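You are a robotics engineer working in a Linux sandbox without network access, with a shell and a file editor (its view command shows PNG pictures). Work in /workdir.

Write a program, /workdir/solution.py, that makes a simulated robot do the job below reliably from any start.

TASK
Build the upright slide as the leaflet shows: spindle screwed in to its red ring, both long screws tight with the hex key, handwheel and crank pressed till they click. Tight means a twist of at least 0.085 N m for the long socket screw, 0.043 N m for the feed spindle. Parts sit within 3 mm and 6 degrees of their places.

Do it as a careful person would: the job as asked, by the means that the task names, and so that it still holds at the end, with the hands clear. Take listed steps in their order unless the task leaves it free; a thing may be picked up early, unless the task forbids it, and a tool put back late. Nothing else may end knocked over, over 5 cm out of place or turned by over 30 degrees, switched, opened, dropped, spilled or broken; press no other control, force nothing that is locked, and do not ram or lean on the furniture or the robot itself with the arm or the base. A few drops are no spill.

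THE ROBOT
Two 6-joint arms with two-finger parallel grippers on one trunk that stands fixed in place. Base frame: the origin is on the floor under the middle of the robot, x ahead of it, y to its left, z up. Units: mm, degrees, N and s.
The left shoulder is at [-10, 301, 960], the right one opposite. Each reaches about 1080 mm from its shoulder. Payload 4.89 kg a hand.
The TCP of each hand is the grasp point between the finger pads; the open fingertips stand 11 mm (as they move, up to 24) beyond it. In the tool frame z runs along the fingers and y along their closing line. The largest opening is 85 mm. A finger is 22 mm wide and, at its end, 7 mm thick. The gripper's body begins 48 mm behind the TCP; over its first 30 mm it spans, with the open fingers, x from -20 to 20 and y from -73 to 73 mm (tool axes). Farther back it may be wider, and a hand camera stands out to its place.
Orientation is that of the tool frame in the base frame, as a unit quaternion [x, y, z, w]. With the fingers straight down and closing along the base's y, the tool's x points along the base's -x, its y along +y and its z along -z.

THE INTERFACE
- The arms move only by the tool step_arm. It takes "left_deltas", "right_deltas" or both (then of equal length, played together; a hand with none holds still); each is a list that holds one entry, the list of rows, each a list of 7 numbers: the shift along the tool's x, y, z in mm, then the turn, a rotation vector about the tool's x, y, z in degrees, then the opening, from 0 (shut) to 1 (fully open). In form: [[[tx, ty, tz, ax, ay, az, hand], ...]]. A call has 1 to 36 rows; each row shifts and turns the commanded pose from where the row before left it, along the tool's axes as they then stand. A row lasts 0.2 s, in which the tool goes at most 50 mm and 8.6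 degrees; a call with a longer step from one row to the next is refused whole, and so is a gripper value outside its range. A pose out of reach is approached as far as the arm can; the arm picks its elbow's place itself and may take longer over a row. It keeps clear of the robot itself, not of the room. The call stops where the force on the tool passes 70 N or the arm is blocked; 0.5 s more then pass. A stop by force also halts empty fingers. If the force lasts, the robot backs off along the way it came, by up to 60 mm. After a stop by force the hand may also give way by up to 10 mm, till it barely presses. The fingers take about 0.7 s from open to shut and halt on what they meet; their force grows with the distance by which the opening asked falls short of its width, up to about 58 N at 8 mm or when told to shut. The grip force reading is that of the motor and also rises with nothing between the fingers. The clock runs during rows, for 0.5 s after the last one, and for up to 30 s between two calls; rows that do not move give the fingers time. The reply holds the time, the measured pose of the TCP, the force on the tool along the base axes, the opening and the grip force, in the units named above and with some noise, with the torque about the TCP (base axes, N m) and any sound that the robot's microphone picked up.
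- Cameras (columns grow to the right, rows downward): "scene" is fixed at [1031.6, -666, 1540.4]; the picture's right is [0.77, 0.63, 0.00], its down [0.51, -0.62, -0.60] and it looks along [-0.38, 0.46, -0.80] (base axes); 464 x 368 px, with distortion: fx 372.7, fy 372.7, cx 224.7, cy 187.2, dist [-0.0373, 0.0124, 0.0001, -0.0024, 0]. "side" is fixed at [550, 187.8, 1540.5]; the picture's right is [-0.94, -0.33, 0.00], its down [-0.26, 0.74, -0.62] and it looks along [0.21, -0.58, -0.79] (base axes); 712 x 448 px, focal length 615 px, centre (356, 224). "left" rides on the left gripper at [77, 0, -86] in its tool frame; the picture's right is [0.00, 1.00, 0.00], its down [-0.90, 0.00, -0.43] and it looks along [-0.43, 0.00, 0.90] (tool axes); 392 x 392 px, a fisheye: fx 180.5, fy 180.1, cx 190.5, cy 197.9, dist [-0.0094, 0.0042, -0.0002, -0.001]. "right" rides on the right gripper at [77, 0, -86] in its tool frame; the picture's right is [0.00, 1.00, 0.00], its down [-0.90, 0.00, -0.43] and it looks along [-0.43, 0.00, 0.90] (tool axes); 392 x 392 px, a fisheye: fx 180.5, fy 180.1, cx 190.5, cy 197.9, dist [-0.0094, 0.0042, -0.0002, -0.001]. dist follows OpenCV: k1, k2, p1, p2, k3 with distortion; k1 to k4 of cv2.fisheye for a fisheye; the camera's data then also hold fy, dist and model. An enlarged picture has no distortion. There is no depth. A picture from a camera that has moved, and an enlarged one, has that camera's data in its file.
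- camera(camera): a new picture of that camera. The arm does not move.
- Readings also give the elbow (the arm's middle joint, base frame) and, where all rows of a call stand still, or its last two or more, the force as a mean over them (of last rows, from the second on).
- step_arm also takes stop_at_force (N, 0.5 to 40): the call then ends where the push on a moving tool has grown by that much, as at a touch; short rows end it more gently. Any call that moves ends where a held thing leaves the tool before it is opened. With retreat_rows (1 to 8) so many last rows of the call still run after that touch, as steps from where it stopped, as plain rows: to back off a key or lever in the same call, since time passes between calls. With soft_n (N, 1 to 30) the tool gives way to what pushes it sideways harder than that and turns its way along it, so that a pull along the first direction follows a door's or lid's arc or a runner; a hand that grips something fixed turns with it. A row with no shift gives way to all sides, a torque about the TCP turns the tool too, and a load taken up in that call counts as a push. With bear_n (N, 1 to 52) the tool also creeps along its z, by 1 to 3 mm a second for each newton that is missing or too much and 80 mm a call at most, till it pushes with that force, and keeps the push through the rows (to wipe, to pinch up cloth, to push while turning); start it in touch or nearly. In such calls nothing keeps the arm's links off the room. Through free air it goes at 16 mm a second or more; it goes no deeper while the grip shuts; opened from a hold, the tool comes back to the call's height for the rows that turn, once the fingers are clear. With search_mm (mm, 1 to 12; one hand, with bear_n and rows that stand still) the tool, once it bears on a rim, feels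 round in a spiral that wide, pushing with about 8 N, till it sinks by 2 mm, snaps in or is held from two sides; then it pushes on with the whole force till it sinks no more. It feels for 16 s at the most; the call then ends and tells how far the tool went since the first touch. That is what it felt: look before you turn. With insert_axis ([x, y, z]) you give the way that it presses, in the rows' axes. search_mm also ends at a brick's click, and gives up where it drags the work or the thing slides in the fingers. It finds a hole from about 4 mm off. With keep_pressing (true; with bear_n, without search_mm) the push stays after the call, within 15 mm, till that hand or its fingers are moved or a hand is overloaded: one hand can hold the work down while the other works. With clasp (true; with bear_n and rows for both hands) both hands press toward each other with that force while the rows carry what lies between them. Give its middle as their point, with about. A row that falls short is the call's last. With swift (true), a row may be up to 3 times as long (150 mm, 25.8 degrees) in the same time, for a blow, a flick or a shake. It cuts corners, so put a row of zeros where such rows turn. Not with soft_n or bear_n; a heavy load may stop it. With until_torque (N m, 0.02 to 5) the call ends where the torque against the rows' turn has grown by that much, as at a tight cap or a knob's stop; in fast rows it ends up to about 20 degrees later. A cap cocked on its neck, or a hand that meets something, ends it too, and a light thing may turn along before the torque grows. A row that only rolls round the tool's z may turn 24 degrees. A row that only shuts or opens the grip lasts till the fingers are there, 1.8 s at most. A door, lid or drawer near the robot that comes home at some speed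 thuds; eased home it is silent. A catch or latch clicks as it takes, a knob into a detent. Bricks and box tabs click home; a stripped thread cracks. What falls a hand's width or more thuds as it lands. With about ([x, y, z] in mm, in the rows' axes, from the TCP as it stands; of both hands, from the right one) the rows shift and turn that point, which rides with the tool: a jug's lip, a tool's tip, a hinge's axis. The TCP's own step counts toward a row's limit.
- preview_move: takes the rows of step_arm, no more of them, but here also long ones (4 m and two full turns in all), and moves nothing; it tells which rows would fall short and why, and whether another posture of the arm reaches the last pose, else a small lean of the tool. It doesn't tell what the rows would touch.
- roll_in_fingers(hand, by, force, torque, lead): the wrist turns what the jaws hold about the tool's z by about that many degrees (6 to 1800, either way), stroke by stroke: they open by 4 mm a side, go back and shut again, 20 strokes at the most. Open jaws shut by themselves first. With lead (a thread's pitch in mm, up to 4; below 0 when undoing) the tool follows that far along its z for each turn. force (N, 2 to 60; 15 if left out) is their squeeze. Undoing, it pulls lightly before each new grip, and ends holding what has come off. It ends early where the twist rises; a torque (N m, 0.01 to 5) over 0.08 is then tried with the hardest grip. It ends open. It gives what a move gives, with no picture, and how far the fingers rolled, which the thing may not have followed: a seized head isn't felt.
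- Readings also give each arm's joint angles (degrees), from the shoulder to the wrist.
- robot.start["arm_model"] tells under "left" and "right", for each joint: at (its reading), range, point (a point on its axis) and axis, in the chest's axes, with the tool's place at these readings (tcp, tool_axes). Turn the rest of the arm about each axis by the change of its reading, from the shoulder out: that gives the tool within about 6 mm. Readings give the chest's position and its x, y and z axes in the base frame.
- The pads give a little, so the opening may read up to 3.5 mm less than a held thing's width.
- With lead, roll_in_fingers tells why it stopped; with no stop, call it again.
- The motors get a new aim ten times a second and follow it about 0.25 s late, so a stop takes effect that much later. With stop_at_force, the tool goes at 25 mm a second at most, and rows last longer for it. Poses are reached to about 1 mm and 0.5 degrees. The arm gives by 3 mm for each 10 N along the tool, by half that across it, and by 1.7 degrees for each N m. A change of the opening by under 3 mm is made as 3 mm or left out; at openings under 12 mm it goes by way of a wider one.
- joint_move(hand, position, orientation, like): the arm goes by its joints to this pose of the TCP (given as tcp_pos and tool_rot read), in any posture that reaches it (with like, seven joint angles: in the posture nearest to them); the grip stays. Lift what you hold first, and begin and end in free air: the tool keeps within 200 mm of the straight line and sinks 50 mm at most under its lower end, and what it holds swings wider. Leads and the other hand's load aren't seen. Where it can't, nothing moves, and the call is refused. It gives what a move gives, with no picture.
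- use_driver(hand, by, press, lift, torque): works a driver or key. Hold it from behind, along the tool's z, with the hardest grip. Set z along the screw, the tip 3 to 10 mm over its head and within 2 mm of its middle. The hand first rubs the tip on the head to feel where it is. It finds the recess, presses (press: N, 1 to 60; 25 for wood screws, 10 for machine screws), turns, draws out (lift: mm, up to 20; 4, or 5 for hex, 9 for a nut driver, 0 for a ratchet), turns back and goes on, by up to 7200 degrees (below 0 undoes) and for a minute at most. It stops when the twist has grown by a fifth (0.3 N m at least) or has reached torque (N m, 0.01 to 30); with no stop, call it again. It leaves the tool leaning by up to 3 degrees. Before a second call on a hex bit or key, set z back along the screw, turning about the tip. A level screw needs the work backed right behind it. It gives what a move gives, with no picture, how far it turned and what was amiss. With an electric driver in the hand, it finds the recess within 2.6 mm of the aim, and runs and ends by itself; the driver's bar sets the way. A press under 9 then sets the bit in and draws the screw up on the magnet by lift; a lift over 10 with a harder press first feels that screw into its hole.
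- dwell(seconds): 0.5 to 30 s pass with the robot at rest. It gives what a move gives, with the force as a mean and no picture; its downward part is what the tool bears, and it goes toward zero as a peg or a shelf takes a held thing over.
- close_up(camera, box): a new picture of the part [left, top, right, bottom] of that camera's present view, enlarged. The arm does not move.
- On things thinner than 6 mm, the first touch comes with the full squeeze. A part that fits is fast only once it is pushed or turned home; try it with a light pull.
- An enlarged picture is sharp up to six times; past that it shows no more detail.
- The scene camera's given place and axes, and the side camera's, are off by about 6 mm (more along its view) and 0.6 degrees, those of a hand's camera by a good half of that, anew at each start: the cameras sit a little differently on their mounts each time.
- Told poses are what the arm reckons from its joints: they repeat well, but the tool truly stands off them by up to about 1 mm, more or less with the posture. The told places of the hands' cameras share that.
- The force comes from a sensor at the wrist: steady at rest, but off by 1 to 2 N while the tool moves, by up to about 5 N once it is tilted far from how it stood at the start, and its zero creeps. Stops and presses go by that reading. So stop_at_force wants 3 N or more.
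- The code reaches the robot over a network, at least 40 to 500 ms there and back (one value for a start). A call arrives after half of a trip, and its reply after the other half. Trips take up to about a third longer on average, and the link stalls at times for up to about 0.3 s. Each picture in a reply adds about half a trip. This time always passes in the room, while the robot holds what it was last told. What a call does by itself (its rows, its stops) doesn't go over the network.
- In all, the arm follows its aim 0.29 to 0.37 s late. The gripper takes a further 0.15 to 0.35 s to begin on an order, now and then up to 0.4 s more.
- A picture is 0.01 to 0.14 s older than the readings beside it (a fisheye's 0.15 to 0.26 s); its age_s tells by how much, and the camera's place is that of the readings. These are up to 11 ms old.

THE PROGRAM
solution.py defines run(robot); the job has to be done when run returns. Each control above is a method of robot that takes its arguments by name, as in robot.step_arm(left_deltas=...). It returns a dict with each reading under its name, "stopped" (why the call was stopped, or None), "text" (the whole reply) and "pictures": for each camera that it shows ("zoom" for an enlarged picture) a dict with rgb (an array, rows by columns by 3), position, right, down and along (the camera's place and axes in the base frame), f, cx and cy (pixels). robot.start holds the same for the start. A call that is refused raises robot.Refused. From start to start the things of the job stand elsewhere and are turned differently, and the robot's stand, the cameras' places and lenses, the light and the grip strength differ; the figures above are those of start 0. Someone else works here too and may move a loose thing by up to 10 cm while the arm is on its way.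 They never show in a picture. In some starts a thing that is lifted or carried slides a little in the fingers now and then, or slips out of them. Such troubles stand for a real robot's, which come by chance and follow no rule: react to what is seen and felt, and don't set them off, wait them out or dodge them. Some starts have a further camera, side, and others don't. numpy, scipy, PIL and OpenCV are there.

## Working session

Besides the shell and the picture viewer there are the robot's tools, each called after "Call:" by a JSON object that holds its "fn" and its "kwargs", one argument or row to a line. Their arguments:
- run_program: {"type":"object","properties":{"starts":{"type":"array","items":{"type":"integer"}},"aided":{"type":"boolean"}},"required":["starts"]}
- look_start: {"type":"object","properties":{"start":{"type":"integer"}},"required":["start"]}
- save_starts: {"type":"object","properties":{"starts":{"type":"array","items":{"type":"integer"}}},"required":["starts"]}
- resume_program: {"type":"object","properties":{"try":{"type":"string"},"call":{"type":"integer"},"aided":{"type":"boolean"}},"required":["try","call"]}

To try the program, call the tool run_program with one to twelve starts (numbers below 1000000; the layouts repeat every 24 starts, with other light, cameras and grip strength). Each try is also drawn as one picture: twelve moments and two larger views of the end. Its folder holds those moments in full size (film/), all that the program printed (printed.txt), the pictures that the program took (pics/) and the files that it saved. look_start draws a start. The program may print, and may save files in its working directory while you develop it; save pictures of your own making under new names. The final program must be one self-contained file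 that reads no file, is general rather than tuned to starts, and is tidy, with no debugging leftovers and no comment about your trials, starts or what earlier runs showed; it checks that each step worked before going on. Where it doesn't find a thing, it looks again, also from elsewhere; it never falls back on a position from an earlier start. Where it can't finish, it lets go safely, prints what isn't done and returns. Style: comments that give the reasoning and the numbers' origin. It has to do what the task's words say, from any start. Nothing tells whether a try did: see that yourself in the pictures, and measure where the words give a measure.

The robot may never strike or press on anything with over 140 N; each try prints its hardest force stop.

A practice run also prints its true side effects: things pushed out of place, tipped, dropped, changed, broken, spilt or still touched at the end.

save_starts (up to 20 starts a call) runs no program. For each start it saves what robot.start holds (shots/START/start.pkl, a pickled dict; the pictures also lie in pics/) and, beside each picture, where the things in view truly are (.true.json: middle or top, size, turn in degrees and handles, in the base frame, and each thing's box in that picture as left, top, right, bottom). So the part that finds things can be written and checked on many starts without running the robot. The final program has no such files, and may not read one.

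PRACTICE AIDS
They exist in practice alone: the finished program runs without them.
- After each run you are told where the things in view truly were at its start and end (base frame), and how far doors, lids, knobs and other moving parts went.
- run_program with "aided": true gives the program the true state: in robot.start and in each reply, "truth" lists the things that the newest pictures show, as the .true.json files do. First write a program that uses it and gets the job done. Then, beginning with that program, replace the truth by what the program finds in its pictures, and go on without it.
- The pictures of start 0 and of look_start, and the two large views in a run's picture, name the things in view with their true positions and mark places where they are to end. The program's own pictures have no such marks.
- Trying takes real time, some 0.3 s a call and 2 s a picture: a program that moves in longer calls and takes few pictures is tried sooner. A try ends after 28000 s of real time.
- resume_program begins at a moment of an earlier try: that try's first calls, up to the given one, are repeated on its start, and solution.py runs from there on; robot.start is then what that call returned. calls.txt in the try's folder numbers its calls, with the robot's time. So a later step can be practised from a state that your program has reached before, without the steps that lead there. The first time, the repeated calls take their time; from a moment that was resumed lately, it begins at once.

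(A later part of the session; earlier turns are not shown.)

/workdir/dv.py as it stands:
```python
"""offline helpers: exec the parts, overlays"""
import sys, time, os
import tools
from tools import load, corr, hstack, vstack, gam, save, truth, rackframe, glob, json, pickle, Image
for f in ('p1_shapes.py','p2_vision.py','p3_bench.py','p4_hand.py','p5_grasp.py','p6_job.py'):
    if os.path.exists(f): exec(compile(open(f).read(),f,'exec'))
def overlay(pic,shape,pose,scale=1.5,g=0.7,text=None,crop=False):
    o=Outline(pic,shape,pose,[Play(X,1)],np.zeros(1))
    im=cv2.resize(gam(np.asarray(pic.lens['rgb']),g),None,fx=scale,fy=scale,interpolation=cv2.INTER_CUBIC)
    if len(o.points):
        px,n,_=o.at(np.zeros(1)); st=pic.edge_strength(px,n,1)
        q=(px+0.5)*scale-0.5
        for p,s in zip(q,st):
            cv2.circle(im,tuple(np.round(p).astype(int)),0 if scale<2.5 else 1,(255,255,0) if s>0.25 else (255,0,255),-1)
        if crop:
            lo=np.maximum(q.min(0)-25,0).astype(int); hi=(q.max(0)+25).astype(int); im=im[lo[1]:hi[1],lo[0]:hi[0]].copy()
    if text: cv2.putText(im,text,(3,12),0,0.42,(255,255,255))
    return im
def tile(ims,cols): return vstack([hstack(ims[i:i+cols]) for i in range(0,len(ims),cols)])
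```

```bash
cd /workdir && cat p4_hand.py
```

```text
# ------------------------------------------------------------------------------------- arms

# Link sizes, worked out from robot.start["arm_model"]: the wrist's offset from the plane of the
# arm, upper arm, forearm, the link between the wrist's bends, and from there to the TCP.
WRIST_OFFSET, UPPER_ARM, FOREARM, WRIST_LINK, TOOL_LENGTH = 134, 425, 392, 100, 242
LONGEST_SPAN = UPPER_ARM + FOREARM - 2.5
ROLL_LIMIT = 168  # the last joint stops at 175 degrees
FULL_OPENING = 85
NOMINAL_MOUNT = shift([76.6, 0, -85.5]) @ turn(Y, -25.45) @ turn(Z, 90)  # the camera in the tool
# Hand yaw and lean, distance, and the view's tilt and bearing; yaws count from the arm's direction.
CALIBRATION_VIEWS = ((0, 0, 170, 0, 0), (0, 0, 260, 0, 0), (0, 0, 190, 22, 180), (0, 0, 190, 22, 90),
                     (0, -35, 170, 28, 0), (0, 15, 170, 35, 180), (100, 0, 170, 0, 0), (-100, 0, 170, 0, 0))
ROUTE_MARGIN = 14  # fast moves stray a few mm from their line


def tip_reach(opening):
    """How far the fingertips stand beyond the TCP; they swing back as they open."""
    return np.interp(opening, [0, 12, 25, 42, 64, 85], [22.9, 23.2, 22.7, 21.2, 16.7, 9.7])


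@functools.lru_cache(None)
def gripper(opening):
    """The hand's shape in the tool frame, as pictures of it show, and points on its surface."""
    shape, inner, tip = Shape(), opening / 2, tip_reach(opening)
    for side in (-1, 1):
        for half_x, outer, top, bottom in ((11, inner + 7, tip - 6, tip),
                                           (11, inner + 13, tip - 22, tip - 6),
                                           (14, inner + 21, tip - 34, tip - 22),
                                           (20, inner + 32, tip - 50, tip - 34),
                                           (20, 66 + opening / 12, -95, tip - 50)):
            shape.solid((-half_x, half_x), (side * inner, side * outer), (top, bottom))
    shape.solid((-20, 20), (-42, 42), (-104, -48))  # palm
    shape.solid((-39, 39), (-39, 39), (-170, -100), is_round=True)  # motor
    shape.solid((-55, -30), (-20, 20), (-122, -86))  # junction box
    points = Shape().solid((62, 97), (-16, 16), (-118, -84)).solid((30, 62), (-16, 16), (-135, -110))
    return shape, np.vstack([shape.surface(6.5), points.surface(9)])  # the camera can't block its view


def between(start, end, long_way=False, step=15.0, step_angle=5.0):
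    """Poses from one to another: the hand's lean and its spin about the upright change evenly."""
    def split(pose):
        normal = np.cross(-Z, pose[:3, 2])
        lean = normal / (length(normal) + 1e-12) * np.arctan2(length(normal), -pose[2, 2])
        return lean, heading(-Rotation.from_rotvec(-lean).apply(pose[:3, 0]))
    (lean0, yaw0), (lean1, yaw1) = split(start), split(end)
    spin = wrapped(yaw1 - yaw0)
    spin -= 360 * np.sign(spin) * long_way
    way, angle = end[:3, 3] - start[:3, 3], abs(spin) + np.degrees(length(lean1 - lean0))
    count = int(max(length(way) / step, angle / step_angle)) + 1
    poses = []
    for share in np.arange(1, count + 1) / count:
        pose = tool_pose(start[:3, 3] + share * way, yaw0 + share * spin)
        pose[:3, :3] = cv2.Rodrigues(lean0 + share * (lean1 - lean0))[0] @ pose[:3, :3]
        poses.append(pose)
    return poses


def around(point, field):
    return point + field / 2 * np.array([X, -X, Y, -Y, (X + Y) / 1.5, (X - Y) / 1.5, (Y - X) / 1.5, -(X + Y) / 1.5])


class Hand:
    """One arm with its gripper and camera."""

    def __init__(self, robot, name, bench):
        self.robot, self.name, self.bench = robot, name, bench
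        self.side = 1 if name == "left" else -1
        start = self.reply = robot.start
        self.shoulder = np.add(start["arm_model"][name]["point"][0], start["chest position"])
        self.lens = start["pictures"][name]
        self.mount = NOMINAL_MOUNT
        self.opening = FULL_OPENING  # as last asked for
        self.held, self.hold = None, None  # the part in the fingers and its pose in the tool frame
        self.sounds = []
        self.other = None

    # Readings

    def reading(self, key):
        return self.reply[f"{self.name}_{key}"]

    @property
    def pose(self):
        pose = shift(self.reading("tcp_pos"))
        pose[:3, :3] = Rotation.from_quat(self.reading("tool_rot")).as_matrix()
        return pose

    @property
    def width(self):
        return self.reading("gripper_width")

    # Reach and room

    def posture(self, pose):
        """The last joint's angle and balls (x, y, z, radius) that cover the arm; None out of reach."""
        axis = pose[:3, 2]
        wrist = pose[:3, 3] - TOOL_LENGTH * axis - self.shoulder
        if length(wrist[:2]) < 2 * WRIST_OFFSET:
            return None
        bearing = np.radians(heading(wrist)) + self.side * np.arcsin(WRIST_OFFSET / length(wrist[:2]))
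        outward = np.array([np.cos(bearing), np.sin(bearing), 0])
        leftward = np.array([-outward[1], outward[0], 0])
        link = np.cross(axis, leftward)
        if length(link) < 0.5:  # the wrist would be near its singular posture
            return None
        link /= length(link)
        bend, inward = wrist - WRIST_LINK * link, -self.side * leftward
        span = np.hypot(bend @ outward, bend[2])
        roll = np.degrees(np.arctan2(-link @ pose[:3, 1], -link @ pose[:3, 0]))
        if not 200 < span < LONGEST_SPAN or abs(roll) > ROLL_LIMIT:
            return None
        rise = np.arctan2(bend[2], bend @ outward) + np.arccos(
            (UPPER_ARM ** 2 + span ** 2 - FOREARM ** 2) / (2 * UPPER_ARM * span))
        elbow = UPPER_ARM * (np.cos(rise) * outward + np.sin(rise) * Z)
        hub = bend - WRIST_OFFSET * inward
        limbs = ((138 * inward, elbow + 138 * inward, 60, 9), (elbow + 150 * inward, elbow, 62, 4),
                 (elbow, hub, 44, 12), (hub - 12 * inward, bend, 44, 5),
                 (bend - 20 * link, wrist, 44, 4), (wrist - 20 * axis, wrist + 90 * axis, 42, 4))
        return roll, np.vstack([np.c_[np.linspace(a, b, count) + self.shoulder, np.full(count, radius)]
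                                for a, b, radius, count in limbs])

    def obstacles(self, ignore=()):
        """All that this arm must not touch, the other arm included, each with its bounding box."""
        things = [thing for thing in self.bench.things if thing is not self.held and thing not in ignore]
        other, posture = Shape(), self.other.posture(self.other.pose)
        for *middle, radius in posture[1] if posture else ():
            other.solid(*[(value - radius, value + radius) for value in middle], is_round=True)
        things.append(Thing(Shape().solid((-100, 100), (-75, 75), (-170, 25)), self.other.pose))
        things += [Thing(other, np.eye(4))] * bool(posture)
        corners = np.array([thing.corners() for thing in things])
        return things, corners.min(1), corners.max(1)

    def clearance(self, pose, obstacles, opening=None, load=None, enough=ROUTE_MARGIN):
        """The least gap, up to `enough`, from the arm, hand and load (tool frame points) to anything."""
        posture = self.posture(pose)
        if posture is None:
            return -np.inf
        balls, (things, lows, highs) = posture[1], obstacles
        points = gripper(round(self.width if opening is None else opening))[1]
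        points = carry(pose, points if load is None else np.vstack([points, load]))
        gap = enough
        for spots, radii in ((points, 0 * points[:, 0]), (balls[:, :3], balls[:, 3])):
            reach = radii.max() + enough
            for i in np.flatnonzero(((spots.max(0) + reach > lows) & (spots.min(0) - reach < highs)).all(1)):
                gap = min(gap, (things[i].distance(spots, reach) - radii).min())
        return gap

    def load(self):
        return None if self.held is None else carry(self.hold, self.held.shape.surface(8))

    def raised(self, pose, height):
        """The pose at this height or above, drawn toward the shoulder if the arm's reach needs it."""
        inward = (self.shoulder - pose[:3, 3]) * [1, 1, 0]
        for pull in range(0, 200, 8):
            corner = shift(max(0, height - pose[2, 3]) * Z + pull * inward / length(inward)) @ pose
            if self.posture(corner):
                break
        return corner

    def route(self, start, goal):
        """The lowest clear way as legs of (end pose, whether it spins the long way), or None."""
        obstacles, load = self.obstacles(), self.load()
        ends = [(pose[:3, 3], self.clearance(pose, obstacles, load=load)) for pose in (start, goal)]
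        if ends[1][1] < 1:
            return None

        def is_clear(begin, end, long_way):
            poses = between(begin, end, long_way)
            postures = [self.posture(pose) for pose in poses]
            if None in postures or abs(np.diff([0 if p is None else p[0] for p in postures])).max(initial=0) > 40:
                return False
            # Where the way begins or ends in a tight spot, the gap only has to open up from there.
            return all(self.clearance(pose, obstacles, load=load) > -1 + min(
                ROUTE_MARGIN, *[gap + 0.1 * length(pose[:3, 3] - spot) for spot, gap in ends])
                for pose in poses)

        hub = tool_pose(self.shoulder + [560, 0, 110], 0)
        hub = turn(Z, heading(start[:3, 3] + goal[:3, 3] - 2 * self.shoulder), self.shoulder) @ hub
        lowest = min(start[2, 3], goal[2, 3])
        ways = [[start, goal]]
        ways += [[start, self.raised(start, h), self.raised(goal, h), goal] for h in np.arange(lowest + 25, 1100, 25)]
        ways += [[start, self.raised(start, h), hub, self.raised(goal, h), goal] for h in (940, 1000, 1060)]
        for corners in ways:
            legs = []
            for begin, end in zip(corners, corners[1:]):
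                if not np.allclose(begin, end):
                    long_way = next((way for way in (False, True) if is_clear(begin, end, way)), None)
                    if long_way is None:
                        break
                    legs.append((end, long_way))
            else:
                return legs
        return None

    # Moving

    def call(self, control, **arguments):
        self.reply = getattr(self.robot, control)(**arguments)
        self.sounds += [line for line in self.reply["text"].splitlines() if line.startswith("heard")]
        if self.held is not None:
            self.held.pose = self.pose @ self.hold
        return self.reply["stopped"]

    def play(self, rows, **options):
        """Runs rows of six numbers; returns why they were stopped, if they were."""
        rows = [[*map(float, row), self.opening / FULL_OPENING] for row in rows]
        for first in range(0, len(rows), 36):
            stopped = self.call("step_arm", **{f"{self.name}_deltas": [rows[first:first + 36]]}, **options)
            if self.held is not None and self.width < 2:
                self.held = None
                raise Dropped("the part left the fingers")
            if stopped:
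                return stopped
        return None

    def follow(self, poses, rest=0, **options):
        """Rows are reckoned from where the tool is read to be, so no error adds up between moves."""
        poses = [self.pose, *poses]
        rows = [np.r_[(inverse(a) @ b)[:3, 3], rotation_between(a, b)] for a, b in zip(poses, poses[1:])]
        return self.play(rows + [np.zeros(6)] * rest, **options)

    def line(self, goal, step=40.0, long_way=False, **options):
        return self.follow(between(self.pose, goal, long_way, step, 8.3), **options)

    def rise(self, distance, step=20.0):
        """Straight up, as far as the arm reaches."""
        poses = [pose for pose in between(self.pose, shift(distance * Z) @ self.pose, step=2) if self.posture(pose)]
        if poses:
            self.line(poses[-1], step)

    def lower(self, distance, force, step=3.0, **options):
        """Straight down until something pushes back; True if it did."""
        return bool(self.line(shift(-distance * Z) @ self.pose, step, stop_at_force=force, **options))

    def travel(self, goal, legs=None, step=40.0):
        """Goes to a pose by a clear way and comes to rest."""
        legs = legs or self.route(self.pose, goal)
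        if legs is None:
            raise Setback("no clear way for the arm")
        for end, long_way in legs:
            stopped = self.line(end, step, long_way, rest=3 * (end is legs[-1][0]))
            if stopped:
                raise Setback(f"a move was {stopped}")

    def settle(self, goal, point=(0, 0, 0), within=0.25):
        """Works off the joints' play until a point of the tool frame stands where the goal has it.

        Each try ends going down, so that going on downward does not shift the play again.
        """
        for _ in range(4):
            miss = carry(goal, point) - carry(self.pose, point)
            askew = length(rotation_between(self.pose, goal))
            if length(miss[:2]) < within and abs(miss[2]) < 1.5 and askew < 0.6:
                return
            aim = goal if askew > 0.4 else shift(miss) @ self.pose
            self.follow([*between(self.pose, shift(5 * Z) @ aim), shift(5 * Z) @ aim, shift(2.5 * Z) @ aim, aim], rest=1)

    def set_fingers(self, opening):
        self.opening = opening
        self.play([np.zeros(6)] * 2)

    # Looking

    def snap(self, points):
        """An enlarged picture that takes in these points."""
        pixels = project(self.lens, self.pose @ self.mount, points)
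        size = self.lens["rgb"].shape[0]
        # A sixth of the view is as sharp as it gets; boxes much over 160 px come back distorted.
        box = int(np.clip(np.ptp(pixels, axis=0).max(), size / 6 + 1, 160))
        left, top = np.clip((pixels.min(0) + pixels.max(0) - box) / 2, 0, size - box).astype(int).tolist()
        data = self.robot.close_up(camera=self.name, box=[left, top, left + box, top + box])["pictures"]["zoom"]
        # The picture's axes have one more decimal than the tool's reading, so they give its turn.
        tool = moved_to(camera_pose(data) @ inverse(NOMINAL_MOUNT), self.pose[:3, 3])
        blockers = [Thing(gripper(max(0, round(self.width - 3)))[0], tool)] + [self.held] * bool(self.held)
        return Picture(data, tool @ self.mount, tool, blockers)

    def look(self, point, field, distance=160.0, like=None, bearing=None, tilts=(0, 8, 16, 24, 32, 40)):
        """Pictures a spot from as nearly straight above as the arm allows.

        From there a place doesn't depend on heights, and with the hand turned as it will be
        to work there (`like`), the errors of the arm and the camera's mount largely cancel.
        The view tilts toward the shoulder if it must, or toward `bearing` if that is given.
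        """
        like = self.pose if like is None else like
        bearing = heading(self.shoulder - point) if bearing is None else bearing
        turns = [like] + [tool_pose(point, yaw, lean) for lean in (0, -20, 20, -40, 40) for yaw in range(0, 360, 20)]
        options = []
        for tilt, extra, hand in itertools.product(tilts, (0, 40, 90), turns):
            ray = -(upright((0, 0, 0), bearing) @ turn(Y, tilt))[:3, 2]
            camera = hand[:3, :3] @ self.mount[:3]
            if ray @ camera[:, 2] > np.cos(np.radians(38)):
                cost = 6 * tilts.index(tilt) ** 1.3 + extra / 10 + length(rotation_between(like, hand)) / 12
                options.append((cost + 2 * (hand is not like), moved_to(hand, point - (distance + extra) * ray - camera[:, 3])))
        spots = point + min(0.25 * field, 30) * np.array([0 * X, X, -X, Y, -Y])
        obstacles, load = self.obstacles(), self.load()
        for _, pose in sorted(options, key=lambda option: option[0]):
            own = [Thing(gripper(round(self.width))[0], pose)]
            own += [Thing(self.held.shape, pose @ self.hold)] if self.held else []
            if (self.posture(pose) and in_sight(spots, carry(pose, self.mount[:3, 3]), own).all()
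                    and self.clearance(pose, obstacles, load=load) >= ROUTE_MARGIN - 2):
                legs = self.route(self.pose, pose)
                if legs is not None:
                    self.travel(pose, legs)
                    return self.snap(around(point, field))
        raise Setback("no place from which to look")

    def measure_hold(self):
        """Measures how the held part sits in the fingers; False if the picture doesn't show it well.

        The pads fix it but for a shift along them and a turn about the closing line.  A slide
        along the fingers looks much like such a shift, so it is assumed only if it fits better.
        """
        part = self.held
        picture = self.snap(carry(part.pose, 1.25 * (part.shape.surface(8) - part.shape.high * Z / 2) + part.shape.high * Z / 2))
        part.pose = picture.tool @ self.hold
        (x, y, z), spot = picture.tool[:3, :3].T, carry(part.pose, GRIPS[part.name].spot)
        plays = [Play(z, 1.5, spot)] * (part.name not in ROUND_PARTS or self.hold[2, 2] > -0.9)
        plays += [Play(x, 1.5, spot), Play(y, 1)]
        steady = match(picture, part, plays + [Play(y, 4, spot), Play(x, 2.5), Play(z, 0.6)])
        slid = match(picture, part, plays + [Play(y, 15, spot), Play(x, 8), Play(z, 12)])
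        best = slid if slid.quality > steady.quality + 0.05 else steady
        if best.quality > 0.5:
            self.hold = inverse(picture.tool) @ best.pose
        part.pose = self.pose @ self.hold
        return best.quality > 0.5

    def calibrate(self, anchors):
        """Finds the camera's true mount from views of the two column tops; returns their places.

        Turning the hand shows where the camera sits across it; leaning it shows how far along.
        """
        middle, sightings = anchors.mean(0), []
        outward = heading(middle - self.shoulder)
        for yaw, lean, distance, tilt, bearing in CALIBRATION_VIEWS:
            try:
                picture = self.look(middle, 80, distance, tool_pose(middle, outward + yaw, lean),
                                    outward + bearing, (tilt,))
            except Setback:
                continue
            for i, anchor in enumerate(anchors):
                found = match(picture, Thing(COLUMN_TOP, shift(anchor)), flat_play(anchor, 12))
                if found.quality > 0.65:
                    sightings.append((picture, i, picture.project(found.pose[:3, 3])))
        if len(sightings) < 1.2 * len(CALIBRATION_VIEWS):
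            raise Setback("too few views of the columns to calibrate the camera")

        def unpack(values):
            mount = NOMINAL_MOUNT @ shift(values[:3]) @ turn(values[3:6], 1)
            return mount, anchors + np.c_[values[6:10].reshape(2, 2), [values[10]] * 2]

        def misses(values):
            mount, places = unpack(values)
            seen = [(project(picture.lens, picture.tool @ mount, places[i]) - pixel)
                    * length(places[i] - picture.eye) / picture.lens["f"] for picture, i, pixel in sightings]
            # A sighting is good to 0.2 mm; the mount is said to be off by some 4 mm and 0.4 degrees.
            return np.r_[np.ravel(seen) / 0.2, values[:6] / [4, 4, 6, 0.4, 0.4, 0.4]]

        solution = least_squares(misses, np.zeros(11), loss="soft_l1")
        if np.median(abs(solution.fun)) > 1.5:
            raise Setback("the views of the columns disagree")
        self.mount, places = unpack(solution.x)
        return places

    def draw_in(self):
        """Pulls the hand a stretch toward its shoulder, which is safe before the room is known."""
        inward = (self.shoulder - self.pose[:3, 3]) * [1, 1, 0]
        if length(inward) > 450:
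            self.line(shift(90 * inward / length(inward) + 20 * Z) @ self.pose, rest=3)

    def park(self):
        """Folds the arm in, as far out of the other's way as the room allows."""
        for bearing in range(15, -75, -15):
            pose = turn(Z, self.side * bearing, self.shoulder) @ tool_pose(self.shoulder + [390, 0, 130], 0)
            if self.clearance(pose, self.obstacles(), enough=50) >= 50:
                legs = self.route(self.pose, pose)
                if legs is not None:
                    return self.travel(pose, legs)
```

```bash
cd /workdir && cat p5_grasp.py && cat plan_test.py && cat hooks.py && cat dbg1.py
```

```text
# ----------------------------------------------------------------------------------- grasps

# The spot of a part that the pads hold, how far below it the fingertips reach, and the ways to
# close on it as (direction, width); no direction means any diameter.  Only the first way is
# used for fitting.  The spots are high enough for the fingers to clear what is already built.
Grip = namedtuple("Grip", "spot bite ways")
GRIPS = {
    "foot": Grip((0, 0, 11), 9, [(Y, 76)]),
    "column": Grip((0, 0, 90), 9, [(None, 14)]),
    "buffer ring": Grip((0, 0, 4), 4, [(None, 24)]),
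    "table": Grip((0, -4, 28), 8, [(Y, 34), (X, 76)]),
    "spindle": Grip((0, 0, 69), 7, [(None, 10)]),
    "thrust ring": Grip((0, 0, 4), 4, [(None, 20)]),
    "head plate": Grip((0, 0, 8), 6, [(Y, 32), (X, 76)]),
    "screw": Grip((0, 0, 121), 7, [(None, 10)]),
    "key": Grip((0, 0, 97), 12, [(Y, 16)]),
    "collar": Grip((0, 0, 6), 4, [(None, 26)]),
    "handwheel": Grip((0, 0, 10), 7, [(None, 54)]),
    "crank": Grip((0, 0, 28), 7, [(None, 13)]),
}
PAD_HALF_WIDTH = 11
HOVER = 25  # the last stretch down to a part is guarded
LEAST_GAP = 2.0  # places are known to about 1 mm
RELEASE_GAP = 4  # on each side, on letting go
Grasp = namedtuple("Grasp", "pose width opening")
EVERY_SPIN = range(0, 360, 15)


def grasp_pose(part, width, yaw, lean, floor):
    """The tool's pose for a grasp whose fingertips stay above `floor`."""
    grip, tip = GRIPS[part.name], tip_reach(width)
    spot, axes = carry(part.pose, grip.spot), tool_pose((0, 0, 0), yaw, lean)[:3, :3]
    slope = axes[2, 0]
    # Leaning pads reach down only with one corner, so that is the one to put beside the spot.
    position = spot - axes @ [-np.clip(14 * slope, -7, 7), 0, tip - 3]
    corner = axes @ [-PAD_HALF_WIDTH * np.sign(slope), 0, tip]
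    position[2] = max(floor, spot[2] - grip.bite) - corner[2]
    # What leans in its rack is taken at that lean, so that it comes to lie along the fingers.
    askew = np.cross(Z, part.pose[:3, 2]) * (part.pose[2, 2] > 0.9)
    return turn(askew, np.degrees(1), spot) @ tool_pose(position, yaw, lean)


def closing_yaws(part, direction):
    """The hand's yaws at which level pads lie flat on the part."""
    axis = part.pose[:3, 2]
    if direction is None:
        return range(0, 360, 10) if abs(axis[2]) > 0.9 else (heading(axis), heading(-axis))
    normal = part.pose[:3, :3] @ direction
    return (heading(normal) + 90, heading(normal) - 90) if abs(normal[2]) < 0.2 else ()


def grasps(hand, part, leans, ways):
    """The grasps that the arm reaches and that have room, roomiest first for each lean in turn."""
    obstacles = hand.obstacles(ignore=[part, hand.bench.fixtures[0]])
    with_bench = hand.obstacles(ignore=[part])
    for lean, floor in itertools.product(leans, (1.2, 4)):
        options = []
        for direction, width in ways:
            for yaw in closing_yaws(part, direction):
                pose = grasp_pose(part, width, yaw, lean, hand.bench.height + floor)
                hover = shift(HOVER * Z) @ pose
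                if not (hand.posture(pose) and hand.posture(hover)):
                    continue
                for slack in (14, 7):
                    opening = min(width + slack, FULL_OPENING)
                    gap = min(hand.clearance(at, obstacles, opening, enough=10) for at in (pose, hover))
                    if gap >= LEAST_GAP and hand.clearance(pose, with_bench, opening, enough=1) > 0:
                        cost = (length(rotation_between(hand.pose, pose)) / 90 - gap - slack / 3
                                + 2 * (not sees_from_above(hand, pose, part.middle)))
                        options.append((cost, Grasp(pose, width, opening)))
                        break
        yield from (grasp for _, grasp in sorted(options, key=lambda option: option[0]))


def sees_from_above(hand, pose, point):
    """Whether the arm can hold its camera straight over a point with the hand turned like this."""
    return hand.posture(moved_to(pose, point + 160 * Z - pose[:3, :3] @ hand.mount[:3, 3])) is not None


def best_placing(hand, part, hold, width, places, lift):
    """Of these poses for a held part, the one that leaves the hand the most room; None if none does."""
    obstacles, best, best_cost = hand.obstacles(ignore=[part]), None, np.inf
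    for place in places:
        pose = place @ inverse(hold)
        posture = hand.posture(pose)
        if posture and pose[2, 2] < -0.17 and hand.posture(shift(lift * Z) @ pose):
            # The fingertips may come as close to the bench as they were in picking the part up.
            gap = hand.clearance(shift(Z) @ pose, obstacles, min(width + 2 * RELEASE_GAP, FULL_OPENING), enough=8)
            cost = abs(posture[0]) / 90 - gap + 2 * (not sees_from_above(hand, pose, place[:3, 3] + 20 * Z))
            if gap >= 1.2 and cost < best_cost:
                best, best_cost = place, cost
    return best
"""plans all grasps offline from the true places"""
from dv import *
np.set_printoptions(precision=0,suppress=True)
names={'slide foot':'foot','red buffer ring':'buffer ring','slide table':'table','thrust ring':'thrust ring','head plate':'head plate','graduated collar':'collar','slide handwheel':'handwheel','crank handle':'crank'}
class R: pass
def world(n):
    r=R(); r.start=pickle.load(open(f'shots/{n}/start.pkl','rb')); j=Job(r); o,ex,ey=rackframe(n); j.set_frame(upright(o,heading(ex))); j.bench.unsurveyed=False
    mid=carry(j.bench.frame,[*(MAT_LOW+MAT_HIGH)/2,0]); j.hand=min(j.hands,key=lambda h:length(h.shoulder-mid))
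    def setpose(h,T): h.reply=dict(h.reply); h.reply[h.name+'_tcp_pos']=T[:3,3]; h.reply[h.name+'_tool_rot']=Rotation.from_matrix(T[:3,:3]).as_quat()
    for h in j.hands: h.travel=(lambda h:lambda goal,legs=None,step=0:setpose(h,goal))(h)
    j.hand.other.park()
    for t in truth(n):
        if t['name'] in names:
            k=names[t['name']]; j.bench.parts.append(Thing(SHAPES[k],upright([*t['centre'][:2],740],t['yaw']+{'crank':-90,'foot':180}.get(k,0))@resting(k,90*(k=='crank')),k))
    return j
if __name__=='__main__':
  for n in (map(int,sys.argv[1:]) if sys.argv[1:] else range(24)):
    j=world(n); out=[]; t0=time.time(); foot=j.foot; h=j.hand
    def lean(g): return round(np.degrees(np.arccos(-g.pose[2,2])))
    def reloc(part,places):
        g=j.plan(part,places,HOVER,(0,*[s*l for l in (15,25,35,45,55) for s in (1,-1)]),GRIPS[part.name].ways)
        if g is None: out.append(f'!!! {part.name} unreachable {len(places)}'); return
        p=best_placing(h,part,inverse(g.pose)@part.pose,g.width,places,HOVER)
        out.append(f'move {part.name} lean {lean(g)} w{g.width} by {length(p[:3,3]-part.position):.0f}'); part.pose=p
    if not j.has_room(foot.pose): reloc(foot,[p for p in j.free_places(foot) if j.has_room(p)])
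    j.built=[foot]
    for seat in [*COLUMN_SEATS,*RING_SEATS,TABLE_SEAT,SPINDLE_SEAT,THRUST_SEAT,PLATE_SEAT,*SCREW_SEATS,Seat('key',-24,141,141,[]),COLLAR_SEAT,WHEEL_SEAT,CRANK_SEAT]:
        part=[p for p in j.bench.parts if p.name==seat.kind and p not in j.built][0]; fall=RING_FALL*(seat.kind=='buffer ring')
        places=[foot.pose@upright([seat.x,0,seat.home+fall],s) for s in seat.spins]; lift=seat.entry-seat.home-fall+10
        for _ in range(2):
            g=j.plan(part,places,lift,(0,10,-10) if part.pose[2,2]>0.9 else (20,-20,35,-35,45,-45),GRIPS[part.name].ways[:1])
            if g: break
            j.rack=lambda key,spins:(out.append('turn key'),setattr(key,'pose',j.racked[key]@turn(Z,90)))
            if not j.turn_key_aside(part): reloc(part,j.free_places(part))
        if not g: out.append(f'!!! no grasp {part.name}'); part.pose=places[0]
        else:
            if lean(g) not in (0,20): out.append(f'{part.name} lean {lean(g)}')
            p=best_placing(h,part,inverse(g.pose)@part.pose,g.width,places,lift)
            if seat.kind=='key': continue
            part.pose=shift(-(fall+{'spindle':9,'screw':6,'handwheel':1.2}.get(seat.kind,0))*Z)@p
        j.built.append(part); j.racked.pop(part,None)
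    print(n,h.name,*out,f'{time.time()-t0:.0f}s',sep=' | ',flush=True)


# ---- development hooks (never part of the final program)
import pickle as _pk, time as _time, traceback as _tb, sys as _sys
_LOG = open('log.txt', 'w'); _N = [0]; _R = {}; _KEEP = []
np.set_printoptions(precision=2, suppress=True, linewidth=220)
def _log(*a):
    print(f"[{_R.get('t', 0):6.1f}|{_R.get('n', 0):3d}]", *a, file=_LOG); _LOG.flush()
_print = print
def print(*a, **k):
    _print(*a, **k)
    if 'file' not in k: _log('##', *a)
class _Robot:
    def __init__(s, r): s._r = r; s.start = r.start; s.Refused = r.Refused
    def __getattr__(s, name):
        def f(**k):
            r = getattr(s._r, name)(**k); _R['n'] = _R.get('n', 0) + 1; _R['t'] = r.get('time', _R.get('t', 0))
            if r.get('truth'): _R['truth'] = r['truth']
            h = _R.get('hand')
            if h and name not in ('close_up', 'camera') and (set(k) - {h + '_deltas'} or r['stopped'] or 'heard' in r['text']):
                _log('   ', name, {a: b for a, b in k.items() if 'deltas' not in a and a != 'hand'}, r[h + '_tcp_pos'], 'F', r[h + '_ft_force'], 'T', r[h + '_torque'], 'w', r[h + '_gripper_width'], (r['stopped'] or '')[:70],
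                     *[l for l in r['text'].split('\n') if not l.startswith(('left', 'right', 'time', 'chest', 'stopped'))])
            return r
        return f
def _truth(p):
    T = [t for t in _R.get('truth', []) if 'centre' in t]
    if not T: return ''
    t = min(T, key=lambda t: length(np.array(t['centre']) - p))
    return f"truth {t['name']} {np.array(t['centre']) - p} tilt {t.get('tilt')}" if length(np.array(t['centre']) - p) < 15 else ''
_match = match
def match(picture, thing, plays):
    m = _match(picture, thing, plays); who = _sys._getframe(1).f_code.co_name
    if who == '<genexpr>' or who == 'match_lying':
        f = _sys._getframe(1)
        while f.f_code.co_name in ('<genexpr>', 'match_lying'): f = f.f_back
        who = f.f_code.co_name
    if who in ('recognise', 'calibrate'): return m
    _N[0] += 1; name = thing.name or 'face'
    _log(f"  match{_N[0]} {who} {name} q{m.quality:.2f}", m.amounts, m.pose[:3, 3], _truth(Thing(thing.shape, m.pose).middle) if thing.name else '')
    try:
        was = thing.pose; thing.pose = m.pose; o = Outline(picture, thing, [Play(X, 1)], np.zeros(1)); thing.pose = was
        im = (255 * (np.asarray(picture.lens['rgb']) / 255.) ** 0.7).astype(np.uint8)
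        if len(o.points):
            px, n, _ = o.at(np.zeros(1))
            for p, st in zip(px, picture.edge_strength(px, n, 1)): cv2.circle(im, tuple(int(v) for v in np.round(p)), 0, (255, 255, 0) if st > 0.25 else (255, 0, 255), -1)
        cv2.putText(im, f"{_N[0]} {who} {name} {m.quality:.2f}", (3, 14), 0, 0.5, (255, 255, 255))
        cv2.imwrite(f'm{_N[0]:03d}.jpg', im[..., ::-1], [1, 92])
        sh = lambda s: next((k for k, v in SHAPES.items() if v is s), None) or vars(s)
        _pk.dump(dict(who=who, lens=picture.lens, pose=picture.pose, tool=picture.tool, name=thing.name, shape=vars(thing.shape), start=was, found=m.pose, plays=[tuple(p) for p in plays],
                      blockers=[(vars(b.shape), b.pose) for b in picture.blockers if b is not thing]), open(f'm{_N[0]:03d}.pkl', 'wb'))
    except Exception: _log(_tb.format_exc())
    return m
def _wrap(cls, name, show=lambda s, a, r: r):
    old = getattr(cls, name)
    def new(s, *a, **k):
        if cls is Job and s.hand: _R['hand'] = s.hand.name
        t = _time.process_time()
        try: r = old(s, *a, **k)
        except Setback as e: _log(name, 'RAISED', e); raise
        _log(name, show(s, a, r), f'cpu {_time.process_time() - t:.1f}'); return r
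    setattr(cls, name, new)
def _p(T): return None if T is None else f"{T[:3, 3]} z{T[:3, 2]} yaw {heading(-T[:3, 0]):.0f}"
_wrap(Job, 'plan', lambda s, a, r: (a[0].name, r and (_p(r.pose), r.opening)))
_wrap(Job, 'pick', lambda s, a, r: (s.hand.width, _p(s.hand.hold)))
_wrap(Job, 'survey', lambda s, a, r: [(p.name, p.middle.round()) for p in s.bench.parts if p not in s.racked and p not in s.built])
_wrap(Job, 'lower_onto', lambda s, a, r: (r, 'miss', s.hand.held.position - a[0][:3, 3]))
_wrap(Job, 'read_label', lambda s, a, r: heading(a[0].pose[:3, 0]))
_wrap(Job, 'has_room') if 0 else None
_wrap(Hand, 'calibrate', lambda s, a, r: ((inverse(NOMINAL_MOUNT) @ s.mount)[:3, 3], rotation_between(NOMINAL_MOUNT, s.mount), r[0, 2] - 104))
_wrap(Hand, 'measure_hold', lambda s, a, r: (r, _p(s.hold)))
_wrap(Hand, 'look', lambda s, a, r: f"tilt {np.degrees(np.arccos((r.eye - a[0])[2] / length(r.eye - a[0]))):.0f} dist {length(r.eye - a[0]):.0f} f {r.lens['f']:.0f}")
_run = run
def run(robot):
    try: _run(_Robot(robot))
    except Exception: _log(_tb.format_exc()); raise
from plan_test import *
def why(n,kind,idx=0):
    j=world(n); h=j.hand; part=[p for p in j.bench.parts if p.name==kind][idx]
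    print(n,kind,'rack',carry(inverse(j.bench.frame),part.middle),'dist',length((part.middle-h.shoulder)[:2]).round(),length((part.middle-h.other.shoulder)[:2]).round(),'axis-radial',round(wrapped(heading(part.pose[:3,2 if kind=='crank' else 0])-heading(part.middle-h.shoulder))))
    obs=h.obstacles(ignore=[part,j.bench.fixtures[0]])
    for lean in (0,15,-15,25,-25,35,-35,45,-45):
      for d,w in GRIPS[kind].ways:
        best=None
        for yaw in closing_yaws(part,d):
            pose=grasp_pose(part,w,yaw,lean,741.2)
            if h.posture(pose) and h.posture(shift(25*Z)@pose):
                gs=[h.clearance(pose,([t],lo[None],hi[None]),w+7) for t,lo,hi in zip(*obs)]; i=int(np.argmin(gs))
                if best is None or gs[i]>best[0]: best=(round(gs[i],1),obs[0][i].name or i,round(yaw))
        if best: print('    ',lean,w,best,end='')
    print()
for a in [(3,'crank'),(5,'crank'),(12,'buffer ring',1),(12,'thrust ring'),(15,'thrust ring'),(15,'crank'),(18,'crank'),(18,'head plate'),(19,'head plate'),(23,'head plate'),(8,'table')]: why(*a)
```

```bash
cd /workdir && cat p6_job.py
```

```text
# -------------------------------------------------------------------------------------- job

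# Where a part goes on the foot: its x, the height of its underside when home and when it first
# meets its seat, the faces to aim by with their x, and the ways it may be turned.
Seat = namedtuple("Seat", "kind x home entry marks spins", defaults=[EVERY_SPIN])
ON_SPINDLE = [(SPINDLE_TOP, 0)]
COLUMN_SEATS = [Seat("column", x, 12, 22, [(FOOT_HOLE, x)]) for x in BOTH_COLUMNS]
RING_SEATS = [Seat("buffer ring", x, 22, 112, [(COLUMN_TOP, x)]) for x in BOTH_COLUMNS]
TABLE_SEAT = Seat("table", 0, 30, 112, [(COLUMN_TOP, x) for x in BOTH_COLUMNS], [0])
SPINDLE_SEAT = Seat("spindle", 0, 70, 72, [(NUT_MOUTH, 0)])
THRUST_SEAT = Seat("thrust ring", 0, 104.5, 146, ON_SPINDLE)
PLATE_SEAT = Seat("head plate", 0, 108, 146, ON_SPINDLE, [0, 180])
SCREW_SEATS = [Seat("screw", x, 12, 124, [(PLATE_HOLE, x)]) for x in BOTH_COLUMNS]
COLLAR_SEAT = Seat("collar", 0, 124, 146, ON_SPINDLE)
WHEEL_SEAT = Seat("handwheel", 0, 138.2, 146, ON_SPINDLE, [0])
CRANK_SEAT = Seat("crank", CRANK_OFFSET, 146, 153, [(CRANK_HOLE, CRANK_OFFSET)])
RING_FALL = 24  # the palm would meet the column's top 18 mm before a buffer ring is down
SPINDLE_TRAVEL, SPINDLE_PITCH, SPINDLE_TWIST = 9.0, 1.5, 0.1
SCREW_TRAVEL, SCREW_PITCH, SCREW_TWIST, SOCKET_DEPTH = 6.0, 1.0, 0.15, 4.0
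NUDGES = [(0, 0, 0)] + [0.8 * upright((0, 0, 0), angle)[:3, 0] for angle in (0, 120, 240, 60, 180, 300)]
ATTEMPTS = 5


class Job:
    """The steps of the leaflet and the handling that they share."""

    def __init__(self, robot):
        self.robot, self.bench = robot, Bench()
        self.hands = [Hand(robot, name, self.bench) for name in ("left", "right")]
        self.hands[0].other, self.hands[1].other = self.hands[::-1]
        self.hand = None  # the one that works
        self.racked = {}  # parts that belong in a rack, with their holes
        self.built = []  # the foot and what has been fitted
        self.lost = list(LOOSE_PARTS)
        self.setbacks = 0

    @property
    def foot(self):
        return next(part for part in self.bench.parts if part.name == "foot")

    # Finding things

    def find_bench(self):
        """Finds the racks, picks the nearer arm for the work and calibrates its camera."""
        pictures = self.robot.start["pictures"]
        if self.setbacks:
            for hand in self.hands:
                hand.draw_in()
            pictures = {name: self.robot.camera(camera=name)["pictures"][name] for name in pictures}
        score, frame = rack_guesses([Picture(data) for data in pictures.values()])[0]
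        if score < 0.15:
            raise Setback("the racks are not to be seen")
        self.set_frame(frame)
        middle = carry(frame, [*(MAT_LOW + MAT_HIGH) / 2, 0])
        hand = self.hand = min(self.hands, key=lambda hand: length(hand.shoulder - middle))
        hand.other.park()
        hand.set_fingers(0)
        picture = hand.look(Thing(RACKS, frame).middle, 230, 270)

        def fit_racks(frame, reach, yaw, *more_plays):
            racks = Thing(RACKS, frame)
            found = match(picture.behind(self.racked), racks, flat_play(racks.middle, reach, yaw) + list(more_plays))
            if found.quality < 0.5:
                raise Setback("the racks are not where they seemed to be")
            self.set_frame(found.pose)

        fit_racks(frame, 30, 6, Play(Z, 8))
        top = SHAPES["column"].high[2]
        tops = hand.calibrate(np.array([part.position + top * Z for part in self.racked if part.name == "column"]))
        picture.pose = picture.tool @ hand.mount
        fit_racks(shift((tops[0, 2] - top - RACK_FLOOR - self.bench.height) * Z) @ self.bench.frame, 8, 2)

    def set_frame(self, frame):
        self.bench.set_frame(frame)
        holes = [(kind, self.bench.hole(x, y)) for kind, x, y in RACK_HOLES]
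        self.racked = {Thing(SHAPES[kind], hole, kind): hole for kind, hole in holes}
        self.bench.parts = list(self.racked)

    def survey(self):
        """Looks over the mat for the parts whose places aren't known."""
        self.bench.unsurveyed = True
        if self.hand.held is None:
            self.hand.set_fingers(0)
        aside = 40 * upright((0, 0, 0), 140 * self.setbacks)[:3, 0] * (self.setbacks > 0)
        pictures = []
        for row, y in enumerate((60, -170, -400)):
            for x in (10, 190)[::(-1) ** row]:
                try:
                    pictures.append(self.hand.look(carry(self.bench.frame, aside + [x, y, 0]), 290, 320))
                except Setback:
                    pass
        for kind in list(self.lost):
            part = self.bench.recognise(pictures, kind, [resting(kind, 90 * (kind == "crank"))])
            if part is not None:
                self.bench.parts.append(part)
                self.lost.remove(kind)
        if self.lost:
            raise Setback(f"not found: {', '.join(self.lost)}")
        self.bench.unsurveyed = False

    def lose(self, part):
        self.bench.parts.remove(part)
        self.racked.pop(part, None)
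        self.lost.append(part.name)

    def inspect(self, part):
        """Measures a loose part from straight above."""
        top = part.middle + (part.corners()[:, 2].max() - part.middle[2]) * Z
        field = 2 * length(part.corners()[:, :2] - top[:2]).max() + 20
        picture = self.hand.look(top, field, max(160, 1.45 * field)).behind(self.bench.things[:-1 if self.bench.unsurveyed else None])
        if part in self.racked:
            plays = [Play(Z, 12, part.position)] * (part.name == "key")
            found = match(picture, part, plays + [Play(axis, 3.5, part.position) for axis in (X, Y)])
        else:
            found = match_lying(picture, part, 9, 8, either_way=part.name == "table")
        if found.quality < 0.6:
            if part not in self.racked:
                self.lose(part)
            raise Setback(f"the {part.name} is not where it was")
        part.pose = found.pose
        if part.name == "handwheel":
            holes = [Thing(CRANK_HOLE, part.pose @ turn(Z, spin) @ shift([CRANK_OFFSET, 0, part.shape.high[2]]))
                     for spin in range(0, 360, 3)]
            best = max(holes, key=lambda hole: edge_fit(picture, hole))
            part.pose = match(picture, Thing(part.shape, upright(part.position, heading(best.position - part.position))),
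                              [Play(Z, 3, part.position)]).pose

    def read_label(self, foot):
        """Turns the foot's frame so that the white label is on its -y side."""
        flanks = np.array([[x, -38, z] for x in range(-24, 25, 4) for z in (9, 11, 13)])
        nearer_first = sorted((foot.pose, foot.pose @ turn(Z, 180)),
                              key=lambda pose: length(carry(pose, -38 * Y) - self.hand.shoulder))
        for pose in nearer_first:
            points = carry(pose, flanks)
            try:
                picture = self.hand.look(points.mean(0), 90, 200, bearing=heading(-pose[:3, 1]), tilts=(35, 25, 45))
            except Setback:
                continue
            points = points[in_sight(points, picture.eye, picture.blockers + [
                thing for thing in self.bench.things if thing is not foot])]
            if len(points) > len(flanks) / 2:
                white, blue = (picture.likeness(colour, points).mean() for colour in (LABEL, FOOT_FLANK))
                if max(white, blue) > 0.3 and max(white, blue) > 3 * min(white, blue):
                    foot.pose = pose if white > blue else pose @ turn(Z, 180)
                    return
        raise Setback("the foot's label could not be made out")

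    def track_foot(self, like=None):
        """Measures the foot afresh and moves all that is built with it."""
        foot = self.foot
        picture = self.hand.look(foot.position + 22 * Z, 170, 250, like)
        found = match(picture.behind(self.bench.parts), foot, flat_play(foot.middle, 8, 5))
        if found.quality < 0.6:
            raise Setback("the foot is not where it was")
        motion = found.pose @ inverse(foot.pose)
        for part in self.built:
            part.pose = motion @ part.pose

    def aim(self, marks, like):
        """The motion that takes these faces from where they should be to where they are seen."""
        expected = np.array([mark.position for mark in marks])
        middle = expected.mean(0)
        picture = self.hand.look(middle, 45 + length(expected[-1] - expected[0]), 140, like).behind(self.built)
        found = [match(picture, mark, flat_play(mark.position, 4.5)) for mark in marks]
        if min(mark.quality for mark in found) < 0.5:
            raise Setback("the seat is not to be seen")
        seen = np.array([mark.pose[:3, 3] for mark in found])
        spin = wrapped(heading(seen[-1] - seen[0]) - heading(expected[-1] - expected[0]))
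        return shift(seen.mean(0) - middle) @ turn(Z, spin, middle)

    # Picking up

    def plan(self, part, places, lift, leans, ways):
        """A grasp with which the part can be taken up and set at one of the places, or None."""
        tried = []
        for grasp in grasps(self.hand, part, leans, ways):
            hold = inverse(grasp.pose) @ part.pose
            # Grasps that differ only by a round part's own spin fare alike at the places.
            key = hold[:3, 2:] if part.name in ROUND_PARTS and len(places) > 2 else hold[:3]
            if not any(np.allclose(key, other, atol=0.05) for other in tried):
                tried.append(key)
                if best_placing(self.hand, part, hold, grasp.width, places, lift) is not None:
                    return grasp
        return None

    def fetch(self, part, places, lift):
        """Takes up a part such that it can be set at one of the places from `lift` above."""
        for _ in range(3):
            self.inspect(part)
            leans = (0, 10, -10) if part.pose[2, 2] > 0.9 else (20, -20, 35, -35, 45, -45)
            grasp = self.plan(part, places, lift, leans, GRIPS[part.name].ways[:1])
            if grasp is not None:
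                return self.pick(part, grasp)
            if not self.turn_key_aside(part):
                self.relocate(part, self.free_places(part))
        raise Setback(f"no way to take hold of the {part.name}")

    def pick(self, part, grasp):
        hand = self.hand
        hover = shift(HOVER * Z) @ grasp.pose
        hand.travel(shift(15 * Z) @ hover if hand.posture(shift(15 * Z) @ hover) else hover)
        hand.set_fingers(grasp.opening)
        hand.settle(hover, within=0.5)
        if hand.lower(hand.pose[2, 3] - grasp.pose[2, 3], force=6, step=2.5):
            short = hand.pose[2, 3] - grasp.pose[2, 3]
            hand.rise(1 if short < 2 else HOVER)
            if short >= 2:
                raise Setback(f"the fingers met something above the {part.name}")
        hand.set_fingers(0)
        if not -4 < hand.width - grasp.width < 2.5:
            hand.set_fingers(grasp.opening)
            hand.rise(HOVER)
            raise Setback(f"the fingers did not close on the {part.name}")
        # Closing has centred the part between the pads.
        hold = inverse(hand.pose) @ part.pose
        hand.held, hand.hold = part, shift(-carry(hold, GRIPS[part.name].spot)[1] * Y) @ hold
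        hand.rise(RACKS.high[2] + 6 if part in self.racked else 18, step=8)

    def free_places(self, part):
        """Poses on open mat, well in reach, nearest first."""
        places = []
        spots = [carry(self.bench.frame, [x, y, 0]) for x in range(-20, 240, 25) for y in range(-420, -60, 25)]
        for spot in sorted(spots, key=lambda spot: length(spot - part.middle)):
            if 560 < length((spot - self.hand.shoulder)[:2]) < 820 and len(places) < 60:
                there = moved_to(part.pose, part.position + (spot - part.middle) * [1, 1, 0])
                poses = [turn(Z, spin, spot) @ there for spin in range(0, 360, 30)]
                places += [pose for pose in poses if self.bench.gap(part, pose) > 30]
        return places

    def relocate(self, part, places):
        """Moves a part over the mat, leaning the hand out as far as it takes to reach it."""
        leans = (0, *[sign * lean for lean in (15, 25, 35, 45, 55) for sign in (1, -1)])
        grasp = self.plan(part, places, HOVER, leans, GRIPS[part.name].ways)
        if grasp is None:
            raise Setback(f"the {part.name} is out of reach")
        self.pick(part, grasp)
        self.set_down(places)

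    def turn_key_aside(self, part):
        """Turns the key along its rack if its handle is what keeps the hand from a part."""
        key = next((key for key in self.racked if key.name == "key" and key is not part), None)
        if key is None:
            return False
        was, key.pose = key.pose, self.racked[key] @ turn(Z, 90)
        helps = next(grasps(self.hand, part, [0], GRIPS[part.name].ways), None) is not None
        key.pose = was
        if not helps or next(grasps(self.hand, part, [0], GRIPS[part.name].ways), None) is not None:
            return False
        self.rack(key, (90, 270))
        return True

    # Putting down

    def placing(self, places, lift):
        hand = self.hand
        place = best_placing(hand, hand.held, hand.hold, hand.width, places, lift)
        if place is None:
            raise Setback(f"no room to put the {hand.held.name} in place")
        return place

    def check_hold(self):
        """Measures the held part, against another background if it doesn't stand out."""
        hand = self.hand
        for spin in (None, 50, -100):
            if spin is not None:
                hand.travel(hand.raised(turn(Z, spin, hand.pose[:3, 3]) @ hand.pose, hand.pose[2, 3] + 20))
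            if hand.measure_hold():
                return
        raise Setback(f"the {hand.held.name} is not to be made out in the fingers")

    def lower_onto(self, place, entry, slack=1.5):
        """Lowers the held part to a place that it starts to enter `entry` higher; True once there.

        Where it is held up on the way, it is lifted a little and tried again slightly aside.
        """
        hand = self.hand
        goal, base = place @ inverse(hand.hold), hand.hold[:3, 3]
        hand.travel(shift((entry + 10) * Z) @ goal)
        height = entry + 1
        for nudge in NUDGES:
            hand.settle(shift(nudge + (height + 2) * Z) @ goal, base)
            touched = hand.lower(height + 2 + 2 * slack, force=8, step=1.6, soft_n=3)
            height = hand.held.position[2] - place[2, 3]
            if height < slack:
                return True
        hand.rise(entry + 10 - height)
        return False

    def let_go(self, place):
        hand = self.hand
        part, hand.held = hand.held, None
        hand.set_fingers(min(hand.width + 2 * RELEASE_GAP + 1, FULL_OPENING))
        part.pose = place
        hand.line(hand.pose @ shift(-28 * Z), step=10)

    def set_down(self, places):
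        hand = self.hand
        place = self.placing(places, HOVER)
        hand.travel(shift(12 * Z) @ place @ inverse(hand.hold))
        if not hand.lower(20, force=6, step=1.6):
            raise Setback("the mat was not felt")
        self.let_go(place)

    def rack(self, part, spins):
        """Stands a part in its hole in the rack."""
        hand, hole = self.hand, self.racked[part]
        depth = RACKS.high[2] - RACK_FLOOR
        places = [hole @ turn(Z, spin) for spin in spins]
        if hand.held is not part:
            self.fetch(part, places, depth + 10)
        place = self.placing(places, depth + 10)
        place = self.aim([Thing(RACK_HOLE, hole @ shift(depth * Z))], place @ inverse(hand.hold)) @ place
        self.check_hold()
        if not self.lower_onto(place, depth):
            raise Setback(f"the {part.name} does not go into the rack")
        self.let_go(place)

    def fit(self, seat, fall=0):
        """Fetches a part and puts it on its seat, letting it slide down the last `fall`."""
        hand, entry = self.hand, seat.entry - seat.home - fall

        def places():
            return [self.foot.pose @ upright([seat.x, 0, seat.home + fall], spin) for spin in seat.spins]

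        if hand.held is None:
            loose = [part for part in self.bench.parts if part.name == seat.kind and part not in self.built]
            self.fetch(loose[0], places(), entry + 10)
        part = hand.held
        like = self.placing(places(), entry + 10) @ inverse(hand.hold)
        self.track_foot(like)
        marks = [Thing(shape, self.foot.pose @ shift([x, 0, seat.entry])) for shape, x in seat.marks]
        correction = self.aim(marks, like)
        self.check_hold()
        place = correction @ self.placing(places(), entry + 10)
        if not self.lower_onto(place, entry):
            raise Setback(f"the {part.name} does not go home")
        self.racked.pop(part, None)
        self.let_go(shift(-fall * Z) @ place)
        self.built.append(part)
        return part

    # The steps

    def has_room(self, pose):
        """Whether, with the foot there, the hand can fit the table and turn the key."""
        hand = self.hand
        obstacles = hand.obstacles(ignore=[self.foot])
        low = [pose @ tool_pose((0, -4, 73), yaw) for yaw in (0, 180)]
        high = [pose @ tool_pose((x, 0, 285), yaw) for x in BOTH_COLUMNS for yaw in range(0, 360, 60)]
        return (sum(hand.clearance(tool, obstacles, 20, enough=25) < 25 for tool in high) <= 2
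                and any(hand.clearance(tool, obstacles, 44) > 5 for tool in low))

    def ready_foot(self):
        foot = self.foot
        if self.hand.held is foot:
            self.set_down([place for place in self.free_places(foot) if self.has_room(place)])
        self.inspect(foot)
        if not self.has_room(foot.pose):
            self.relocate(foot, [place for place in self.free_places(foot) if self.has_room(place)])
            self.inspect(foot)
        self.read_label(foot)
        self.built = [foot]

    def steps(self):
        fit = functools.partial
        return [("finding the bench", self.find_bench), ("the foot", self.ready_foot),
                *[(f"the {seat.kind}", fit(self.fit, seat)) for seat in COLUMN_SEATS],
                *[(f"the {seat.kind}", fit(self.fit, seat, RING_FALL)) for seat in RING_SEATS],
                ("the table", fit(self.fit, TABLE_SEAT))]

    def attempt(self, step):
        for _ in range(ATTEMPTS):
            try:
                if self.lost and self.hand is not None and step != self.find_bench:
                    self.survey()
                return step()
            except Setback as trouble:
                print(f"  trying again: {trouble}")
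                self.setbacks += 1
        raise Setback("too many tries")


def run(robot):
    job = Job(robot)
    for name, step in job.steps():
        job.attempt(step)
        print("done:", name)
```

```bash
cd /workdir && wc -l base.py t1.py && cat t1.py | head -80; ls runs | tr '\n' ' '; cat dv.py
```

```text
  98 base.py
  11 t1.py
 109 total
import time
def run(robot):
    t0=time.time(); print('begin',time.strftime('%X'))
    a=Arm(robot,'right'); b=Arm(robot,'left')
    if abs(a.p[0]-522.8)<0.2 and abs(a.p[1]+485.3)<0.2:
        pick(a,[836,-300,755],58,85,z0=900)
        a.by(0,0,40,mm=10,rest=3); a.show('lifted'); tr(robot,['foot'])
        a.goto([790,-420,a.p[2]],down(0),mm=20); a.by(0,0,-45,mm=4,stop_at_force=8); a.show('down'); a.open(85); a.wait(3); a.by(0,0,100)
    else:
        for k in range(10): a.by(0,0,50,mm=5); a.by(0,0,-50,mm=5)
    print('end',time.strftime('%X'),a.last['time'])
003_start0 004_start0 005_start0 006_start0 007_start0 008_start0 009_start0 010_start0 011_start0 012_start0 013_start0 014_start0 015_start0 016_start0 017_start0 018_start0 019_start0 020_start0 020_start1 020_start2 020_start3 021_start0 021_start10 021_start18 021_start20 021_start21 021_start5 022_start0 """offline helpers: exec the parts, overlays"""
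import sys, time, os
import tools
from tools import load, corr, hstack, vstack, gam, save, truth, rackframe, glob, json, pickle, Image
for f in ('p1_shapes.py','p2_vision.py','p3_bench.py','p4_hand.py','p5_grasp.py','p6_job.py'):
    if os.path.exists(f): exec(compile(open(f).read(),f,'exec'))
def overlay(pic,shape,pose,scale=1.5,g=0.7,text=None,crop=False):
    o=Outline(pic,shape,pose,[Play(X,1)],np.zeros(1))
    im=cv2.resize(gam(np.asarray(pic.lens['rgb']),g),None,fx=scale,fy=scale,interpolation=cv2.INTER_CUBIC)
    if len(o.points):
        px,n,_=o.at(np.zeros(1)); st=pic.edge_strength(px,n,1)
        q=(px+0.5)*scale-0.5
        for p,s in zip(q,st):
            cv2.circle(im,tuple(np.round(p).astype(int)),0 if scale<2.5 else 1,(255,255,0) if s>0.25 else (255,0,255),-1)
        if crop:
            lo=np.maximum(q.min(0)-25,0).astype(int); hi=(q.max(0)+25).astype(int); im=im[lo[1]:hi[1],lo[0]:hi[0]].copy()
    if text: cv2.putText(im,text,(3,12),0,0.42,(255,255,255))
    return im
def tile(ims,cols): return vstack([hstack(ims[i:i+cols]) for i in range(0,len(ims),cols)])
```

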